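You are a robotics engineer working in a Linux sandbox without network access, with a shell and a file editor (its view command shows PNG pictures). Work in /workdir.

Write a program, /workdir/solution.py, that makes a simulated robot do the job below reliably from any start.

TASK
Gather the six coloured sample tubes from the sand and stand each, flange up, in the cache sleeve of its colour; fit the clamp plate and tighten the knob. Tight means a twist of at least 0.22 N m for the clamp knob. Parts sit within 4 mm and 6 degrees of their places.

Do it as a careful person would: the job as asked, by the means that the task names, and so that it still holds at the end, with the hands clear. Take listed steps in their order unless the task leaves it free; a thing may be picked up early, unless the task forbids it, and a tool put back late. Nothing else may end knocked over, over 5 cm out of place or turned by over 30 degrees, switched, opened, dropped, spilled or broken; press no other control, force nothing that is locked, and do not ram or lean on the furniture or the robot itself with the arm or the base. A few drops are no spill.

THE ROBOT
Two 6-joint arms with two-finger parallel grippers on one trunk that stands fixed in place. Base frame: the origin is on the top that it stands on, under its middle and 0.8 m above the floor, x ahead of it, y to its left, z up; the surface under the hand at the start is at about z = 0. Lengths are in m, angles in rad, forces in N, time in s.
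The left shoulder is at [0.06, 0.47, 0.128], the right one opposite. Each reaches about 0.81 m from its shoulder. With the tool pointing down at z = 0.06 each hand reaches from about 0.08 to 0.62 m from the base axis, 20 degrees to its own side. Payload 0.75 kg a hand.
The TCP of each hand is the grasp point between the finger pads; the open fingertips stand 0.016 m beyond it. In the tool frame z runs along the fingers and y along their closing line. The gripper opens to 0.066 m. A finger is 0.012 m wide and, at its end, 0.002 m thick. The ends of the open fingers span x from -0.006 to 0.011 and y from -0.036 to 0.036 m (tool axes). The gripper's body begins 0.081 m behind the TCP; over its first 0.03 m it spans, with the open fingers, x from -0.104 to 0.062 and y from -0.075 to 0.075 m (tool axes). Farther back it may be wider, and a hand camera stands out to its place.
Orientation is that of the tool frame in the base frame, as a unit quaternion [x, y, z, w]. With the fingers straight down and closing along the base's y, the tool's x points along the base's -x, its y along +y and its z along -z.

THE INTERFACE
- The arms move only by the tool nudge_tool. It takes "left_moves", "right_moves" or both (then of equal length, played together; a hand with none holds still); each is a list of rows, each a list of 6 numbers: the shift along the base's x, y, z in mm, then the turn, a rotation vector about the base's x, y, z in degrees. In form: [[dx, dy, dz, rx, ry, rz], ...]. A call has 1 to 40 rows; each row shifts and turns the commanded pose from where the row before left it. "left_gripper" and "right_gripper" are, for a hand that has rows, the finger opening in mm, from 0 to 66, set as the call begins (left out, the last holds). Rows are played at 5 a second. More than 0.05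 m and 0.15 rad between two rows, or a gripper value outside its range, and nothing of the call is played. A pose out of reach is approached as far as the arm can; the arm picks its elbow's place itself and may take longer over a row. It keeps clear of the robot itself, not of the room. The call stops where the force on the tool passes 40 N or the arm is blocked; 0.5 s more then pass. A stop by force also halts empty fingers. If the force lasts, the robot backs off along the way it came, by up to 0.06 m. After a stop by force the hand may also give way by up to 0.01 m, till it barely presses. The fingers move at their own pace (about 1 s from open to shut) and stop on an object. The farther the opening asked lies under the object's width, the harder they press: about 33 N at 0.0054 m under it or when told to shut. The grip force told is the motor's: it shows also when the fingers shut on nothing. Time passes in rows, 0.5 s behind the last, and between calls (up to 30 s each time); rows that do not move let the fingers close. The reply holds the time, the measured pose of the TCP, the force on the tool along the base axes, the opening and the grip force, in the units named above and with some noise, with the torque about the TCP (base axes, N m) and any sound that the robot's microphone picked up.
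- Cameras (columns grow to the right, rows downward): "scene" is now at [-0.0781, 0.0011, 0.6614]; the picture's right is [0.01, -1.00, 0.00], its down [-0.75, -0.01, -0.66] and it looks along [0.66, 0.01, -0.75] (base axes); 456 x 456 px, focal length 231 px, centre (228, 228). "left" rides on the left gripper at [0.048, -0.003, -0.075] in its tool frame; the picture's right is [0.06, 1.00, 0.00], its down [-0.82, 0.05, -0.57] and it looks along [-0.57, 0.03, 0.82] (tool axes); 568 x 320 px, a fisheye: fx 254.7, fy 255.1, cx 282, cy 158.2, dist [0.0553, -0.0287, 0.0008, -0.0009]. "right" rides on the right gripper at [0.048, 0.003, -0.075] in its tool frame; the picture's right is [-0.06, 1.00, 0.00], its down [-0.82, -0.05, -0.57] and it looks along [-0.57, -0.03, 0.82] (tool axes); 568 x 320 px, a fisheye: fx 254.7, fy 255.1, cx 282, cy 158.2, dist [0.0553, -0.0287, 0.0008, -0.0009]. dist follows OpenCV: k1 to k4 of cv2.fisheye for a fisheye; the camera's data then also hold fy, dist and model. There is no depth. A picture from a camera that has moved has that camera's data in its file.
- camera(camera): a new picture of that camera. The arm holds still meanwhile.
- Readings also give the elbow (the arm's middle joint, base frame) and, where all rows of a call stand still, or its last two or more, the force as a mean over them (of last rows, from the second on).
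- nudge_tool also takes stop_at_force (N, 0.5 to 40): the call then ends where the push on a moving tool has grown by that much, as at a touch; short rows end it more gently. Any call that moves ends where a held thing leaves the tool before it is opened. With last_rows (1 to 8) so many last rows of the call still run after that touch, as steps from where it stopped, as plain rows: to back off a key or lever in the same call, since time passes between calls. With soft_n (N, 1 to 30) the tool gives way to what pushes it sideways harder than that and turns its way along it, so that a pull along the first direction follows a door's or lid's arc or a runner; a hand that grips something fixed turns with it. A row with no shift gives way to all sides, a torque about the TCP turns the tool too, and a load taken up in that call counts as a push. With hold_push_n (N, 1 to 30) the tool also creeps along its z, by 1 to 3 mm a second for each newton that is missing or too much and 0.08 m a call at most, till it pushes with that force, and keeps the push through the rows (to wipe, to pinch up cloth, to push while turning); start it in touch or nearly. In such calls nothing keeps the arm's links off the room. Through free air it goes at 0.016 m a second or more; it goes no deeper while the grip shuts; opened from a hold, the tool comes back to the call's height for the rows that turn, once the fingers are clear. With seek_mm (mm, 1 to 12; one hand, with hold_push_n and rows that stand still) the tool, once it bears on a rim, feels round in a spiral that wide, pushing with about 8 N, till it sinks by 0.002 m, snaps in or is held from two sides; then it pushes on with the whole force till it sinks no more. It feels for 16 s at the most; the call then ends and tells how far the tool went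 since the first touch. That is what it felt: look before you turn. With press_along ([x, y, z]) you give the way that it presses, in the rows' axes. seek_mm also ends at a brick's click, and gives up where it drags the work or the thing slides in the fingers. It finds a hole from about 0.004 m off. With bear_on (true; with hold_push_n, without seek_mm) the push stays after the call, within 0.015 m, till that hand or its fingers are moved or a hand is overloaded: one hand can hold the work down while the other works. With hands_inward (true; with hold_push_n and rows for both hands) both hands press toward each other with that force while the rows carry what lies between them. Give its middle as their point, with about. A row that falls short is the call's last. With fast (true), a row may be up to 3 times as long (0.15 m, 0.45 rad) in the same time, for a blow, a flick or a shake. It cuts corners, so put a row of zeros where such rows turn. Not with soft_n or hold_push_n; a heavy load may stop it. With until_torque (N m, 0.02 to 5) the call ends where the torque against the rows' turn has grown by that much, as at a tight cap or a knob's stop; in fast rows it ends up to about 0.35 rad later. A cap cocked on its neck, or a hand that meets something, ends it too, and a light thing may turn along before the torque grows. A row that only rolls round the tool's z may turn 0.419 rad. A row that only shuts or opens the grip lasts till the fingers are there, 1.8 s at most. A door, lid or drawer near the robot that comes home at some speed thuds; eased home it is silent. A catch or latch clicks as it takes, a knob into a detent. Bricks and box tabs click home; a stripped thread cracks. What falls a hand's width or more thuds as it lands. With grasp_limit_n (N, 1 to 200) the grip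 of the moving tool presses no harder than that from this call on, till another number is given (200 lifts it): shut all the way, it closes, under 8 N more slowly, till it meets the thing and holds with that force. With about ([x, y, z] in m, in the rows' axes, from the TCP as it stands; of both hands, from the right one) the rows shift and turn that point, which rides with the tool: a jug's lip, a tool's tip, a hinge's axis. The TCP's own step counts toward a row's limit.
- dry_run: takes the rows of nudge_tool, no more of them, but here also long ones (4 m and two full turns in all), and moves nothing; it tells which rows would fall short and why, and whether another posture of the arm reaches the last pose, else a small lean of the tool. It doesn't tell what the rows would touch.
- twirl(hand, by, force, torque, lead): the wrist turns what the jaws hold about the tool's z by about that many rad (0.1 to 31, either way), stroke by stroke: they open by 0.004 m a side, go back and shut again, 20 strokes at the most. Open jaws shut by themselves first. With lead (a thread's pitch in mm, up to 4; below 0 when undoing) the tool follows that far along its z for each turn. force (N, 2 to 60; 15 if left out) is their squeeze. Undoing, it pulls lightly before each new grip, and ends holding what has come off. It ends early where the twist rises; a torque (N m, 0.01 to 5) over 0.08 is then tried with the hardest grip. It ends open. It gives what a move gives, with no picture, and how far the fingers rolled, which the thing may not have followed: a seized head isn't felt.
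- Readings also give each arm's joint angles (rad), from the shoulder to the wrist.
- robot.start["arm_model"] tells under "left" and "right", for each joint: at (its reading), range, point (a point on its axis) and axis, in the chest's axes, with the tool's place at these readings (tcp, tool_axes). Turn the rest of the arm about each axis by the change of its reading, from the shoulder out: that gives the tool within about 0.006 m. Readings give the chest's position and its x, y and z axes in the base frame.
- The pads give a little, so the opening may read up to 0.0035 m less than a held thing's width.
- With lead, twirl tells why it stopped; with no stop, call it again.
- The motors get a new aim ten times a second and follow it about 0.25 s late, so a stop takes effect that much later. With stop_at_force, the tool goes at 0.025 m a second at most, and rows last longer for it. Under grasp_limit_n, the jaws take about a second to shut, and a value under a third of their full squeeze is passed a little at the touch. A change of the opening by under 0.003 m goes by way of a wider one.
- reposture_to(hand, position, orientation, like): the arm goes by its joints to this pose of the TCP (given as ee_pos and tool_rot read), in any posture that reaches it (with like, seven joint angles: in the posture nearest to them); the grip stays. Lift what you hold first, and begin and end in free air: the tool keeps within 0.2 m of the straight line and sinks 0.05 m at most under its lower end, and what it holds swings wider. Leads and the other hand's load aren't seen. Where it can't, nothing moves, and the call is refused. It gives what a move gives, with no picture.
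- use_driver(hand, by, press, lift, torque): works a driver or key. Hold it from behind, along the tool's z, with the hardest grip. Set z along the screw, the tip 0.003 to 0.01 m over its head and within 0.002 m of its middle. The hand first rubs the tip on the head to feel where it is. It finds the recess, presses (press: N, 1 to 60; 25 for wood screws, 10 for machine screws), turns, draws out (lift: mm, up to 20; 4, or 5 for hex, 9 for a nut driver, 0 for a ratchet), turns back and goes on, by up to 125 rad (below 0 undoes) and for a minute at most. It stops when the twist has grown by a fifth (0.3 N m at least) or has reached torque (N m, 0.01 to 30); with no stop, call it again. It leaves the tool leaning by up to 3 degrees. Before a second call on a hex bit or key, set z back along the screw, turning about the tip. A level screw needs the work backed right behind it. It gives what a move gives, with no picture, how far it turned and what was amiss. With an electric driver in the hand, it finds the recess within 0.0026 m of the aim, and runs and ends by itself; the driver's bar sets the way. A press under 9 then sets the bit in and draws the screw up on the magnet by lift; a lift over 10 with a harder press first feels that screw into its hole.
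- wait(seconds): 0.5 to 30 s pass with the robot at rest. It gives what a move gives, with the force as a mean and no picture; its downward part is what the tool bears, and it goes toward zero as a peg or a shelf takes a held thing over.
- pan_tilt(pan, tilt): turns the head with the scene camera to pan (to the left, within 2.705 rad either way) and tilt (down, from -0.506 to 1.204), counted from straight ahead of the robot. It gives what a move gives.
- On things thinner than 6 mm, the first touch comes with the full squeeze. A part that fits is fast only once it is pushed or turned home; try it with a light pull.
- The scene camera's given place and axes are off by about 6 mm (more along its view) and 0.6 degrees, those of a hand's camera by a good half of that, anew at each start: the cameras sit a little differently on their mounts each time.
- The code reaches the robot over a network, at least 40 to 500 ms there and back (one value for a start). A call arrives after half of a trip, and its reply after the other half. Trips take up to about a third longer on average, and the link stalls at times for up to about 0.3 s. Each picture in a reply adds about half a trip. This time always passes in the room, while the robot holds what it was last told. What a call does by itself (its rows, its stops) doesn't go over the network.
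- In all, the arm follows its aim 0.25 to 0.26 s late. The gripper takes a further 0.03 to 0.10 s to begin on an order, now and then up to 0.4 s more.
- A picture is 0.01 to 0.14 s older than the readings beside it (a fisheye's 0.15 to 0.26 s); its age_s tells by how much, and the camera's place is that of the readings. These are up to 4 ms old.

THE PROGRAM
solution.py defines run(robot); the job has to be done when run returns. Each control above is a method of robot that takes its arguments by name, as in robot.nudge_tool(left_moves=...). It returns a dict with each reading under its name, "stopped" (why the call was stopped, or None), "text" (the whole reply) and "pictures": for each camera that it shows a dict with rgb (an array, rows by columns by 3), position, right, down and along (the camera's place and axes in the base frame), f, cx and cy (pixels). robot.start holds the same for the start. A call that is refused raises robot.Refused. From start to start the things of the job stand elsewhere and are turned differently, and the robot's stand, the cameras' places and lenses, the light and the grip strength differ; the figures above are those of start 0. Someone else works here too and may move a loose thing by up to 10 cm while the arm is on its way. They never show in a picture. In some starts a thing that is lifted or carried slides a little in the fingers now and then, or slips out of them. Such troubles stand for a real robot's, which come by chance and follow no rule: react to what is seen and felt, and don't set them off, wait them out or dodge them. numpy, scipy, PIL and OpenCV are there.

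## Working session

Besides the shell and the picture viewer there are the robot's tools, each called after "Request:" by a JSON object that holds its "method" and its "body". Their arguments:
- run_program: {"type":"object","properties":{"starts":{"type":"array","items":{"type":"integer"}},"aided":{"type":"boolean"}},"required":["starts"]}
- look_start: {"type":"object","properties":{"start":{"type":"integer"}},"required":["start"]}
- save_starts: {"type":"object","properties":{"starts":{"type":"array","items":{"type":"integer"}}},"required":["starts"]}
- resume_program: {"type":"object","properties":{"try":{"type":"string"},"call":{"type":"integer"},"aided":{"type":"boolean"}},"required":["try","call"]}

Start 0 reads:
clock: 0.0
left_ee_pos: [0.3059, 0.1778, 0.2512]
left_tool_rot: [0.002, 1.0, 0.009, -0.007]
left_ft_force: [-0.9, 0.0, 0.1]
left_torque: [0.02, 0.04, 0.03]
left_grip_width: 0.066
left_grip_force: 0.1
left_joint angles: [0.871, 0.096, 0.0, 1.375, 0.0, 1.693, 0.866]
left_elbow: [0.1173, 0.4017, 0.4205]
right_ee_pos: [0.3385, -0.0944, 0.2508]
right_tool_rot: [-0.004, 1.0, -0.009, -0.007]
right_ft_force: [0.5, 0.5, -0.8]
right_torque: [0.0, -0.02, -0.02]
right_grip_width: 0.066
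right_grip_force: 0.0
right_joint angles: [0.932, 0.442, 0.0, 0.871, 0.002, 1.852, 0.923]
right_elbow: [0.1706, -0.3216, 0.374]
chest position: [-0.0001, 0.0, 0.1282]
chest axes: [[1.0, 0.0, 0.0], [0.0, 1.0, 0.0], [0.0, 0.0, 1.0]]
head pan, tilt: [0.014, 0.852]
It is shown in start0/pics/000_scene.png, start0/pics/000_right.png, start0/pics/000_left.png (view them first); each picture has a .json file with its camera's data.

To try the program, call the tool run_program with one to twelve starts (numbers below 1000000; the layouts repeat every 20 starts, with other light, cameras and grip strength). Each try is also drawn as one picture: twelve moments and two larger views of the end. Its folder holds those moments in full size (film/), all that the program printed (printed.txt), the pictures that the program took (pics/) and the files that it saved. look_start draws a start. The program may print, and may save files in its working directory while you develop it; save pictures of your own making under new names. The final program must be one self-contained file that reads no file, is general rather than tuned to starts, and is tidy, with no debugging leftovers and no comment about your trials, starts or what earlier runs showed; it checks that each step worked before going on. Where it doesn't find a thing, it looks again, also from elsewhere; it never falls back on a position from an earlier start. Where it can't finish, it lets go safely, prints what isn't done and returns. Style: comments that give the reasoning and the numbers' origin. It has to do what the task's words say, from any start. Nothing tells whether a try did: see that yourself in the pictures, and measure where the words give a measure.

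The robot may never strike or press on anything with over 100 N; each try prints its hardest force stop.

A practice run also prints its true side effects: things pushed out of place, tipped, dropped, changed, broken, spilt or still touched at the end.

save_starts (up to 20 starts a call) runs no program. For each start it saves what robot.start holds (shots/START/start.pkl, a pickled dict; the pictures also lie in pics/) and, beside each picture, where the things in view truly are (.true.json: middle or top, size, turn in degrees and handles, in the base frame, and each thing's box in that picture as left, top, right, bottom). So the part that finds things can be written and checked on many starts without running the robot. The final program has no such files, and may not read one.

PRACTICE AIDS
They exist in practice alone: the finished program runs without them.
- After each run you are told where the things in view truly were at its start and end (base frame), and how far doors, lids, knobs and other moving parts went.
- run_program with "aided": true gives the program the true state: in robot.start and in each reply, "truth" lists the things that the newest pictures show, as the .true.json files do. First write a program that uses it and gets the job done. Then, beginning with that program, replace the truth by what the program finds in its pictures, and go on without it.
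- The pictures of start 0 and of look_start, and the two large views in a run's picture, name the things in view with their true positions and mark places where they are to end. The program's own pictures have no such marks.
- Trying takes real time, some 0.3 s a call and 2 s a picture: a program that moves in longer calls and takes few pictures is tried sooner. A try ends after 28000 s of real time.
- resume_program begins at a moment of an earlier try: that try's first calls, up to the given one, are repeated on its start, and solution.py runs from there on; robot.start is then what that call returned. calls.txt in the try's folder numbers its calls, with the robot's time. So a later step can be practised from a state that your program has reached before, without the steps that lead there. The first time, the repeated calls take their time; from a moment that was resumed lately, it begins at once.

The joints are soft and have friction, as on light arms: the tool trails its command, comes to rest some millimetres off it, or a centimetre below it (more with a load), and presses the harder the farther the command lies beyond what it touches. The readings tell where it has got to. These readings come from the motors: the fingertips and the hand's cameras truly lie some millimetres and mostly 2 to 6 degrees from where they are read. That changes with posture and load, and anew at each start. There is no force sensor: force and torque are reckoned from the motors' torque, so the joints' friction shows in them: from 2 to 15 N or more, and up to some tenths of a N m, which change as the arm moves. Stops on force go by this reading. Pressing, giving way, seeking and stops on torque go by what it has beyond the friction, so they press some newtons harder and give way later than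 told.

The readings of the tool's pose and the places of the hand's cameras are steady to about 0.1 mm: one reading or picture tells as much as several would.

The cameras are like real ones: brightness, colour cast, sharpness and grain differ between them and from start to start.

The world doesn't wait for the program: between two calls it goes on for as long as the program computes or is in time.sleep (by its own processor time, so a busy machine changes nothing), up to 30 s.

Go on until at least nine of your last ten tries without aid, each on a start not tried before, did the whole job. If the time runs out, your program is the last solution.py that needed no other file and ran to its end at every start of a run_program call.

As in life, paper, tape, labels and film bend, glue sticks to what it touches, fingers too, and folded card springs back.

```bash
cd /workdir; ls -laR . | head -60; cat start0/pics/*.json; nproc; free -g; python3 -c "import cv2, scipy, numpy; print(cv2.__version__, scipy.__version__, numpy.__version__)"; pip list 2>/dev/null
```

```text
.:
total 16
drwxr-xr-x  4 agent agent 4096 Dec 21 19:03 .
drwxr-xr-x 22 root  root  4096 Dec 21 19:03 ..
drwxr-xr-x  2 agent agent 4096 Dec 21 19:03 pics
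drwxr-xr-x  3 agent agent 4096 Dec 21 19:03 start0

./pics:
total 8
drwxr-xr-x 2 agent agent 4096 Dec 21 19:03 .
drwxr-xr-x 4 agent agent 4096 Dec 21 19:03 ..

./start0:
total 12
drwxr-xr-x 3 agent agent 4096 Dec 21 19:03 .
drwxr-xr-x 4 agent agent 4096 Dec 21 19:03 ..
drwxr-xr-x 2 agent agent 4096 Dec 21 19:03 pics

./start0/pics:
total 976
drwxr-xr-x 2 agent agent   4096 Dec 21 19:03 .
drwxr-xr-x 3 agent agent   4096 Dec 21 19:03 ..
-rw-r--r-- 1 agent agent    274 Jan  1  1970 000_left.json
-rw-r--r-- 1 agent agent 284861 Jan  1  1970 000_left.png
-rw-r--r-- 1 agent agent    278 Jan  1  1970 000_right.json
-rw-r--r-- 1 agent agent 296238 Jan  1  1970 000_right.png
-rw-r--r-- 1 agent agent    197 Jan  1  1970 000_scene.json
-rw-r--r-- 1 agent agent 390721 Jan  1  1970 000_scene.png
{"position": [0.2598, 0.1745, 0.3269], "right": [-0.0554, 0.9983, 0.0154], "down": [0.8241, 0.0369, 0.5653], "along": [0.5638, 0.044, -0.8248], "f": 254.7, "cx": 282.0, "cy": 158.2, "fy": 255.1, "dist": [0.0553, -0.0287, 0.0008, -0.0009], "model": "fisheye", "age_s": 0.169}{"position": [0.2921, -0.0907, 0.3252], "right": [0.0516, 0.9985, -0.0199], "down": [0.8244, -0.0314, 0.5651], "along": [0.5636, -0.0456, -0.8248], "f": 254.7, "cx": 282.0, "cy": 158.2, "fy": 255.1, "dist": [0.0553, -0.0287, 0.0008, -0.0009], "model": "fisheye", "age_s": 0.233}{"position": [-0.0781, 0.0011, 0.6614], "right": [0.0131, -0.9999, 0.0], "down": [-0.752, -0.0099, -0.6591], "along": [0.6591, 0.0086, -0.752], "f": 230.7, "cx": 228.0, "cy": 228.0, "age_s": 0.042}2
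               total        used        free      shared  buff/cache   available
Mem:               3           0           3           0           0           3
Swap:              0           0           0
4.12.0 1.16.1 2.3.5
```

View /workdir/start0/pics/000_scene.png

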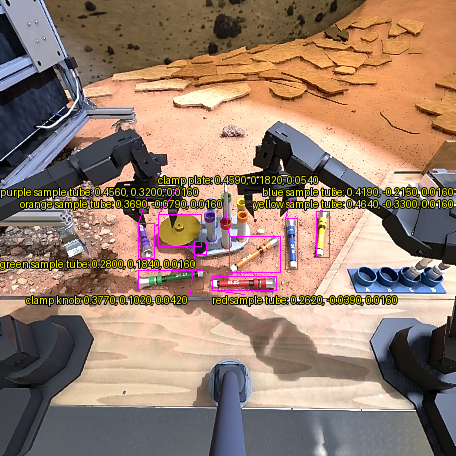

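View /workdir/start0/pics/000_right.png

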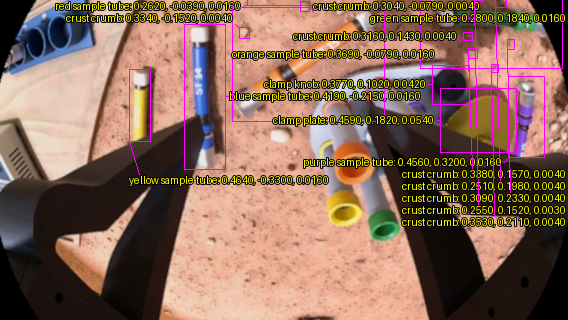

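View /workdir/start0/pics/000_left.png

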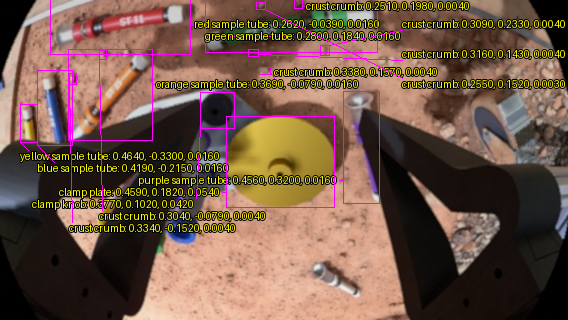

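Request:
{"method": "save_starts", "body": {"starts": [0,1,2,3,4,5,6,7,8,9,10,11,12,13,14,15,16,17,18,19]}}

```text
shots/0: start.pkl, pics/000_scene.true.json, pics/000_right.true.json, pics/000_left.true.json
shots/1: start.pkl, pics/000_scene.true.json, pics/000_right.true.json, pics/000_left.true.json
shots/2: start.pkl, pics/000_scene.true.json, pics/000_right.true.json, pics/000_left.true.json
shots/3: start.pkl, pics/000_scene.true.json, pics/000_right.true.json, pics/000_left.true.json
shots/4: start.pkl, pics/000_scene.true.json, pics/000_right.true.json, pics/000_left.true.json
shots/5: start.pkl, pics/000_scene.true.json, pics/000_right.true.json, pics/000_left.true.json
shots/6: start.pkl, pics/000_scene.true.json, pics/000_right.true.json, pics/000_left.true.json
shots/7: start.pkl, pics/000_scene.true.json, pics/000_right.true.json, pics/000_left.true.json
shots/8: start.pkl, pics/000_scene.true.json, pics/000_right.true.json, pics/000_left.true.json
shots/9: start.pkl, pics/000_scene.true.json, pics/000_right.true.json, pics/000_left.true.json
shots/10: start.pkl, pics/000_scene.true.json, pics/000_right.true.json, pics/000_left.true.json
shots/11: start.pkl, pics/000_scene.true.json, pics/000_right.true.json, pics/000_left.true.json
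shots/12: start.pkl, pics/000_scene.true.json, pics/000_right.true.json, pics/000_left.true.json
shots/13: start.pkl, pics/000_scene.true.json, pics/000_right.true.json, pics/000_left.true.json
shots/14: start.pkl, pics/000_scene.true.json, pics/000_right.true.json, pics/000_left.true.json
shots/15: start.pkl, pics/000_scene.true.json, pics/000_right.true.json, pics/000_left.true.json
shots/16: start.pkl, pics/000_scene.true.json, pics/000_right.true.json, pics/000_left.true.json
shots/17: start.pkl, pics/000_scene.true.json, pics/000_right.true.json, pics/000_left.true.json
shots/18: start.pkl, pics/000_scene.true.json, pics/000_right.true.json, pics/000_left.true.json
shots/19: start.pkl, pics/000_scene.true.json, pics/000_right.true.json, pics/000_left.true.json
```

```bash
cd /workdir; ls shots/0/pics; cat shots/0/pics/000_scene.true.json; echo; cat shots/0/pics/000_right.true.json | head -c 3000; echo; python3 -c "
import pickle
d=pickle.load(open('shots/0/start.pkl','rb'))
for k,v in d.items():
    if k=='pictures':
        for c,p in v.items(): print(c,{a:(b if a!='rgb' else b.shape) for a,b in p.items()})
    else: print(k,':',v)
"
```

```text
000_left.json
000_left.png
000_left.true.json
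000_right.json
000_right.png
000_right.true.json
000_scene.json
000_scene.png
000_scene.true.json
{"time_s": 0.0, "things": [{"name": "red sample tube", "centre": [0.262, -0.039, 0.016], "size": [0.041, 0.041, 0.195], "yaw": 0.0, "tilt": 93, "foot_top_z": [-0.01, 0.041], "box": [212, 276, 276, 290]}, {"name": "yellow sample tube", "centre": [0.464, -0.33, 0.016], "size": [0.041, 0.041, 0.195], "yaw": 72.0, "tilt": 93, "foot_top_z": [-0.01, 0.041], "box": [316, 211, 329, 257]}, {"name": "green sample tube", "centre": [0.28, 0.184, 0.016], "size": [0.041, 0.041, 0.195], "yaw": -168.0, "tilt": 93, "foot_top_z": [-0.01, 0.041], "box": [138, 270, 203, 289]}, {"name": "blue sample tube", "centre": [0.419, -0.215, 0.016], "size": [0.041, 0.041, 0.195], "yaw": 84.0, "tilt": 93, "foot_top_z": [-0.01, 0.041], "box": [285, 218, 297, 269]}, {"name": "orange sample tube", "centre": [0.369, -0.079, 0.016], "size": [0.041, 0.041, 0.195], "yaw": 36.0, "tilt": 93, "foot_top_z": [-0.01, 0.041], "box": [229, 236, 280, 272]}, {"name": "purple sample tube", "centre": [0.456, 0.32, 0.016], "size": [0.041, 0.041, 0.195], "yaw": -66.0, "tilt": 93, "foot_top_z": [-0.01, 0.041], "box": [138, 223, 154, 258]}, {"name": "clamp plate", "centre": [0.459, 0.182, 0.054], "size": [0.15, 0.15, 0.02], "yaw": -90.0, "tilt": 0, "foot_top_z": [0.044, 0.064], "box": [158, 214, 201, 246]}, {"name": "clamp knob", "centre": [0.377, 0.102, 0.042], "size": [0.04, 0.04, 0.024], "yaw": -90.0, "tilt": 0, "foot_top_z": [0.03, 0.054], "box": [194, 241, 206, 254]}, {"name": "crust crumb", "centre": [0.304, -0.079, 0.004], "size": [0.013, 0.011, 0.007], "yaw": 0.0, "tilt": 0, "foot_top_z": [0.0, 0.007]}, {"name": "crust crumb", "centre": [0.316, 0.143, 0.004], "size": [0.011, 0.009, 0.007], "yaw": -83.0, "tilt": 0, "foot_top_z":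 [0.0, 0.007]}, {"name": "crust crumb", "centre": [0.338, 0.157, 0.004], "size": [0.014, 0.01, 0.008], "yaw": -90.0, "tilt": 0, "foot_top_z": [0.0, 0.008]}, {"name": "crust crumb", "centre": [0.334, -0.152, 0.004], "size": [0.013, 0.012, 0.008], "yaw": 28.0, "tilt": 0, "foot_top_z": [0.0, 0.008]}, {"name": "crust crumb", "centre": [0.251, 0.198, 0.004], "size": [0.009, 0.008, 0.008], "yaw": -1.0, "tilt": 0, "foot_top_z": [0.0, 0.008]}, {"name": "crust crumb", "centre": [0.309, 0.233, 0.004], "size": [0.012, 0.01, 0.007], "yaw": 4.0, "tilt": 0, "foot_top_z": [0.0, 0.007]}, {"name": "crust crumb", "centre": [0.255, 0.152, 0.003], "size": [0.011, 0.009, 0.006], "yaw": -69.0, "tilt": 0, "foot_top_z": [0.0, 0.006]}, {"name": "crust crumb", "centre": [0.353, 0.211, 0.004], "size": [0.011, 0.009, 0.007], "yaw": -29.0, "tilt": 0, "foot_top_z": [0.0, 0.007]}]}
{"time_s": 0.0, "things": [{"name": "red sample tube", "centre": [0.262, -0.039, 0.016], "size": [0.041, 0.041, 0.195], "yaw": 0.0, "tilt": 93, "foot_top_z": [-0.01, 0.041], "box": [247, -46, 430, 5]}, {"name": "yellow sample tube", "centre": [0.464, -0.33, 0.016], "size": [0.041, 0.041, 0.195], "yaw": 72.0, "tilt": 93, "foot_top_z": [-0.01, 0.041], "box": [129, 69, 150, 141]}, {"name": "green sample tube", "centre": [0.28, 0.184, 0.016], "size": [0.041, 0.041, 0.195], "yaw": -168.0, "tilt": 93, "foot_top_z": [-0.01, 0.041], "box": [420, -40, 562, 68]}, {"name": "blue sample tube", "centre": [0.419, -0.215, 0.016], "size": [0.041, 0.041, 0.195], "yaw": 84.0, "tilt": 93, "foot_top_z": [-0.01, 0.041], "box": [184, 24, 225, 169]}, {"name": "orange sample tube", "centre": [0.369, -0.079, 0.016], "size": [0.041, 0.041, 0.195], "yaw": 36.0, "tilt": 93, "foot_top_z": [-0.01, 0.041], "box": [232, 7, 384, 121]}, {"name": "purple sample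 tube", "centre": [0.456, 0.32, 0.016], "size": [0.041, 0.041, 0.195], "yaw": -66.0, "tilt": 93, "foot_top_z": [-0.01, 0.041], "box": [508, 76, 544, 157]}, {"name": "clamp plate", "centre": [0.459, 0.182, 0.054], "size": [0.15, 0.15, 0.02], "yaw": -90.0, "tilt": 0, "foot_top_z": [0.044, 0.064], "box": [440, 88, 516, 152]}, {"name": "clamp knob", "centre": [0.377, 0.102, 0.042], "size": [0.04, 0.04, 0.024], "yaw": -90.0, "tilt": 0, "foot_top_z": [0.03, 0.054], "box": [432, 65, 469, 104]}, {"name": "crust crumb", "centre": [0.304, -0.079, 0.004], "size": [0.013, 0.011, 0.007], "yaw": 0.0, "tilt": 0, "foot_top_z": [0.0, 0.007], "box": [300, 1, 309, 11]}, {"name": "crust crumb", "centre": [0.316, 0.143, 0.004], "size": [0.011, 0.009, 0.007], "yaw": -83.0, "tilt": 0, "foot_top_z": [0.0, 0.007], "box": [463, 32, 472, 40]}, {"name": "crust crumb", "centre": [0.338, 0.157, 0.004], "size": [0.014, 0.01, 0.008], "yaw": -90.0, "tilt": 0, "foot_top_z": [0.0, 0.008], "box": [468, 48, 477, 58]}, {"name": "crust crumb", "centre": [0.334, -0.152, 0.004], "size": [0.013, 0.012, 0.008], "yaw": 28.0, "tilt": 0, "foot_top_z": [0.0, 0.008], "box": [239, 27, 249, 38]}, {"name": "crust crumb", "centre": [0.251, 0.198, 0.004], "size": [0.009, 0.008, 0.008], "yaw": -1.0, "tilt": 0, "foot_top_z": [0.0, 0.008], "box": [495, -5, 506, 7]}, {"name": "crust crumb", "centre": [0.309, 0.233, 0.004], "size": [0.012, 0.01, 0.007], "yaw": 4.0, "tilt": 0, "foot_top_z": [0.0, 0.007], "box": [507, 39, 514, 49]}, {"name": "crust crumb", "centre": [0.255, 0.152, 0.003], "size": [0.011, 0.009, 0.006], "yaw": -69.0, "tilt": 0, "foot_top_z": [0.0, 0.006], "box": [474, -9, 483, 0]}, {"name": "crust crumb", "centre": [0.353, 0.211, 0.004], "size": [0.011, 0.009, 0.007], "yaw": -29.0, "tilt": 0, "foot_top_z": [0.0, 0.007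], "box": [491, 64, 498, 72]}]}
stopped : None
text : clock: 0.0
left_ee_pos: [0.3059, 0.1778, 0.2512]
left_tool_rot: [0.002, 1.0, 0.009, -0.007]
left_ft_force: [-0.9, 0.0, 0.1]
left_torque: [0.02, 0.04, 0.03]
left_grip_width: 0.066
left_grip_force: 0.1
left_joint angles: [0.871, 0.096, 0.0, 1.375, 0.0, 1.693, 0.866]
left_elbow: [0.1173, 0.4017, 0.4205]
right_ee_pos: [0.3385, -0.0944, 0.2508]
right_tool_rot: [-0.004, 1.0, -0.009, -0.007]
right_ft_force: [0.5, 0.5, -0.8]
right_torque: [0.0, -0.02, -0.02]
right_grip_width: 0.066
right_grip_force: 0.0
right_joint angles: [0.932, 0.442, 0.0, 0.871, 0.002, 1.852, 0.923]
right_elbow: [0.1706, -0.3216, 0.374]
chest position: [-0.0001, 0.0, 0.1282]
chest axes: [[1.0, 0.0, 0.0], [0.0, 1.0, 0.0], [0.0, 0.0, 1.0]]
head pan, tilt: [0.014, 0.852]
clock : 0.0
left_ee_pos : [0.3059, 0.1778, 0.2512]
left_tool_rot : [0.002, 1.0, 0.009, -0.007]
left_ft_force : [-0.9, 0.0, 0.1]
left_torque : [0.02, 0.04, 0.03]
left_grip_width : 0.066
left_grip_force : 0.1
left_joint angles : [0.871, 0.096, 0.0, 1.375, 0.0, 1.693, 0.866]
left_elbow : [0.1173, 0.4017, 0.4205]
right_ee_pos : [0.3385, -0.0944, 0.2508]
right_tool_rot : [-0.004, 1.0, -0.009, -0.007]
right_ft_force : [0.5, 0.5, -0.8]
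right_torque : [0.0, -0.02, -0.02]
right_grip_width : 0.066
right_grip_force : 0.0
right_joint angles : [0.932, 0.442, 0.0, 0.871, 0.002, 1.852, 0.923]
right_elbow : [0.1706, -0.3216, 0.374]
chest position : [-0.0001, 0.0, 0.1282]
chest axes : [[1.0, 0.0, 0.0], [0.0, 1.0, 0.0], [0.0, 0.0, 1.0]]
head pan, tilt : [0.014, 0.852]
scene {'position': array([-0.0781,  0.0011,  0.6614]), 'right': array([ 0.0131, -0.9999,  0.    ]), 'down': array([-0.752 , -0.0099, -0.6591]), 'along': array([ 0.6591,  0.0086, -0.752 ]), 'f': 230.7, 'cx': 228.0, 'cy': 228.0, 'age_s': 0.042, 'rgb': (456, 456, 3)}
right {'position': array([ 0.2921, -0.0907,  0.3252]), 'right': array([ 0.0516,  0.9985, -0.0199]), 'down': array([ 0.8244, -0.0314,  0.5651]), 'along': array([ 0.5636, -0.0456, -0.8248]), 'f': 254.7, 'cx': 282.0, 'cy': 158.2, 'fy': 255.1, 'dist': array([ 0.0553, -0.0287,  0.0008, -0.0009]), 'model': 'fisheye', 'age_s': 0.233, 'rgb': (320, 568, 3)}
left {'position': array([0.2598, 0.1745, 0.3269]), 'right': array([-0.0554,  0.9983,  0.0154]), 'down': array([0.8241, 0.0369, 0.5653]), 'along': array([ 0.5638,  0.044 , -0.8248]), 'f': 254.7, 'cx': 282.0, 'cy': 158.2, 'fy': 255.1, 'dist': array([ 0.0553, -0.0287,  0.0008, -0.0009]), 'model': 'fisheye', 'age_s': 0.169, 'rgb': (320, 568, 3)}
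arm_model : {'left': {'at': [0.87127, 0.09582, 0.0, 1.37462, 0.00052, 1.69367, 0.86656], 'range': [[-3.05433, 3.05433], [-1.81514, 1.22173], [0.0, 0.0], [0.03491, 3.10669], [-3.05433, 3.05433], [-1.8326, 2.19911], [-3.05433, 3.05433]], 'point': [[0.06, 0.47, -0.048], [0.06, 0.47, 0.0], [0.06, 0.47, 0.0], [0.1166, 0.4027, 0.293], [0.2448, 0.2504, 0.313], [0.3088, 0.1743, 0.3231], [0.3073, 0.1761, 0.2183]], 'axis': [[0.0, 0.0, -1.0], [0.7652, 0.6438, 0.0], [0.0, 0.0, 0.0], [0.7652, 0.6438, 0.0], [-0.6406, 0.7613, -0.1003], [0.7652, 0.6438, -0.0005], [0.0148, -0.0168, 0.9998]], 'slides': [False, False, False, False, False, False, False], 'tcp': [0.3059, 0.1777, 0.1234], 'tool_axes': [[-0.9999, 0.004, 0.0141], [0.0042, 0.9999, 0.0167], [-0.014, 0.0168, -0.9998]]}, 'right': {'at': [0.93183, 0.44157, 0.0, 0.87109, 0.00157, 1.85162, 0.9231], 'range': [[-3.05433, 3.05433], [-1.81514, 1.22173], [0.0, 0.0], [0.03491, 3.10669], [-3.05433, 3.05433], [-1.8326, 2.19911], [-3.05433, 3.05433]], 'point': [[0.06, -0.47, -0.048], [0.06, -0.47, 0.0], [0.06, -0.47, 0.0], [0.1686, -0.3239, 0.2458], [0.2839, -0.1686, 0.2968], [0.3416, -0.091, 0.3224], [0.34, -0.0928, 0.2176]], 'axis': [[0.0, 0.0, 1.0], [-0.8027, 0.5964, 0.0], [0.0, 0.0, 0.0], [-0.8027, 0.5964, 0.0], [0.5766, 0.7761, 0.2552], [-0.8029, 0.5961, 0.0015], [-0.0148, -0.0174, -0.9997]], 'slides': [False, False, False, False, False, False, False], 'tcp': [0.3387, -0.0945, 0.1227], 'tool_axes': [[-0.9999, -0.0081, 0.0141], [-0.0084, 0.9998, -0.0173], [-0.014, -0.0174, -0.9998]]}}
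```

```bash
cd /workdir; mkdir -p v; python3 -c "
from PIL import Image
W=Image.new('RGB',(5*400,4*400))
for s in range(20):
    im=Image.open(f'shots/{s}/pics/000_scene.png').crop((110,130,350,330)).resize((400,333),Image.LANCZOS)
    W.paste(im,((s%5)*400,(s//5)*333))
W.crop((0,0,2000,1332)).save('v/all.png')
im=Image.open('shots/0/pics/000_scene.png').crop((110,160,350,320)).resize((1440,960),Image.LANCZOS).save('v/a.png')
W=Image.new('RGB',(1136,1280))
W.paste(Image.open('shots/0/pics/000_left.png').resize((1136,640),Image.LANCZOS),(0,0))
W.paste(Image.open('shots/0/pics/000_right.png').resize((1136,640),Image.LANCZOS),(0,640))
W.save('v/b.png')
"
python3 -c "
import json
for s in range(20):
    t=json.load(open(f'shots/{s}/pics/000_scene.true.json'))['things']
    print(s,' | '.join(f\"{x['name'].split()[0][:3] if 'tube' in x['name'] else x['name'][6:]} {x['centre'][0]:.3f},{x['centre'][1]:.3f} y{x['yaw']:.0f}\" for x in t if 'crumb' not in x['name']))
"
```

```text
0 red 0.262,-0.039 y0 | yel 0.464,-0.330 y72 | gre 0.280,0.184 y-168 | blu 0.419,-0.215 y84 | ora 0.369,-0.079 y36 | pur 0.456,0.320 y-66 | plate 0.459,0.182 y-90 | knob 0.377,0.102 y-90
1 red 0.212,-0.089 y0 | yel 0.414,-0.380 y72 | gre 0.230,0.134 y-168 | blu 0.369,-0.265 y84 | ora 0.319,-0.129 y36 | pur 0.406,0.270 y-66 | plate 0.409,0.132 y-90 | knob 0.327,0.052 y-90 |  cache 0.399,0.021 y-90
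2 red 0.262,-0.089 y0 | yel 0.464,-0.380 y72 | gre 0.280,0.134 y-168 | blu 0.419,-0.265 y84 | ora 0.369,-0.129 y36 | pur 0.456,0.270 y-66 | plate 0.459,0.132 y-90 | knob 0.377,0.052 y-90 |  cache 0.450,0.021 y-90
3 red 0.262,-0.039 y0 | yel 0.464,-0.330 y72 | gre 0.280,0.184 y-168 | blu 0.419,-0.215 y84 | ora 0.369,-0.079 y36 | pur 0.456,0.320 y-66 | plate 0.459,0.182 y-90 | knob 0.377,0.102 y-90
4 red 0.212,-0.089 y0 | yel 0.414,-0.380 y72 | gre 0.230,0.134 y-168 | blu 0.369,-0.265 y84 | ora 0.319,-0.129 y36 | pur 0.406,0.270 y-66 | plate 0.409,0.132 y-90 | knob 0.327,0.052 y-90 |  cache 0.400,0.021 y-90 | ebble 0.429,-0.160 y-107
5 red 0.262,-0.089 y0 | yel 0.464,-0.380 y72 | gre 0.280,0.134 y-168 | blu 0.419,-0.265 y84 | ora 0.369,-0.129 y36 | pur 0.456,0.270 y-66 | plate 0.459,0.132 y-90 | knob 0.377,0.052 y-90
6 red 0.262,-0.039 y0 | yel 0.464,-0.330 y72 | gre 0.280,0.184 y-168 | blu 0.419,-0.215 y84 | ora 0.369,-0.079 y36 | pur 0.456,0.320 y-66 | plate 0.459,0.182 y-90 | knob 0.377,0.102 y-90 |  cache 0.450,0.071 y-90
7 red 0.212,-0.089 y0 | yel 0.414,-0.380 y72 | gre 0.230,0.134 y-168 | blu 0.369,-0.265 y84 | ora 0.319,-0.129 y36 | pur 0.406,0.270 y-66 | plate 0.409,0.132 y-90 | knob 0.327,0.052 y-90
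8 red 0.262,-0.089 y0 | yel 0.464,-0.380 y72 | gre 0.280,0.134 y-168 | blu 0.419,-0.265 y84 | ora 0.369,-0.129 y36 | pur 0.456,0.270 y-66 | plate 0.459,0.132 y-90 | knob 0.377,0.052 y-90
9 red 0.212,-0.089 y0 | yel 0.414,-0.380 y72 | gre 0.230,0.134 y-168 | blu 0.369,-0.265 y84 | ora 0.319,-0.129 y36 | pur 0.406,0.270 y-66 | plate 0.409,0.132 y-90 | knob 0.327,0.052 y-90 |  cache 0.400,0.021 y-90
10 red 0.262,-0.089 y0 | yel 0.464,-0.380 y72 | gre 0.280,0.134 y-168 | blu 0.419,-0.265 y84 | ora 0.369,-0.129 y36 | pur 0.456,0.270 y-66 | plate 0.459,0.132 y-90 | knob 0.377,0.052 y-90
11 red 0.262,-0.089 y0 | yel 0.464,-0.380 y72 | gre 0.280,0.134 y-168 | blu 0.419,-0.265 y84 | ora 0.369,-0.129 y36 | pur 0.456,0.270 y-66 | plate 0.459,0.132 y-90 | knob 0.377,0.052 y-90
12 red 0.262,-0.089 y0 | yel 0.464,-0.380 y72 | gre 0.280,0.134 y-168 | blu 0.419,-0.265 y84 | ora 0.369,-0.129 y36 | pur 0.456,0.270 y-66 | plate 0.459,0.132 y-90 | knob 0.377,0.052 y-90
13 red 0.262,-0.089 y0 | yel 0.464,-0.380 y72 | gre 0.280,0.134 y-168 | blu 0.419,-0.265 y84 | ora 0.369,-0.129 y36 | pur 0.456,0.270 y-66 | plate 0.459,0.132 y-90 | knob 0.377,0.052 y-90
14 red 0.262,-0.089 y0 | yel 0.464,-0.380 y72 | gre 0.280,0.134 y-168 | blu 0.419,-0.265 y84 | ora 0.369,-0.129 y36 | pur 0.456,0.270 y-66 | plate 0.459,0.132 y-90 | knob 0.377,0.052 y-90
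15 red 0.262,-0.089 y0 | yel 0.464,-0.380 y72 | gre 0.280,0.134 y-168 | blu 0.419,-0.265 y84 | ora 0.369,-0.129 y36 | pur 0.456,0.270 y-66 | plate 0.459,0.132 y-90 | knob 0.377,0.052 y-90 |  cache 0.450,0.021 y-90
16 red 0.262,-0.089 y0 | yel 0.464,-0.380 y72 | gre 0.280,0.134 y-168 | blu 0.419,-0.265 y84 | ora 0.369,-0.129 y36 | pur 0.456,0.270 y-66 | plate 0.459,0.132 y-90 | knob 0.377,0.052 y-90
17 red 0.262,-0.089 y0 | yel 0.464,-0.380 y72 | gre 0.280,0.134 y-168 | blu 0.419,-0.265 y84 | ora 0.369,-0.129 y36 | pur 0.456,0.270 y-66 | plate 0.459,0.132 y-90 | knob 0.377,0.052 y-90 |  cache 0.450,0.021 y-90
18 red 0.262,-0.089 y0 | yel 0.464,-0.380 y72 | gre 0.280,0.134 y-168 | blu 0.419,-0.265 y84 | ora 0.369,-0.129 y36 | pur 0.456,0.270 y-66 | plate 0.459,0.132 y-90 | knob 0.377,0.052 y-90 |  cache 0.450,0.021 y-90
19 red 0.262,-0.089 y0 | yel 0.464,-0.380 y72 | gre 0.280,0.134 y-168 | blu 0.419,-0.265 y84 | ora 0.369,-0.129 y36 | pur 0.456,0.270 y-66 | plate 0.459,0.132 y-90 | knob 0.377,0.052 y-90
```

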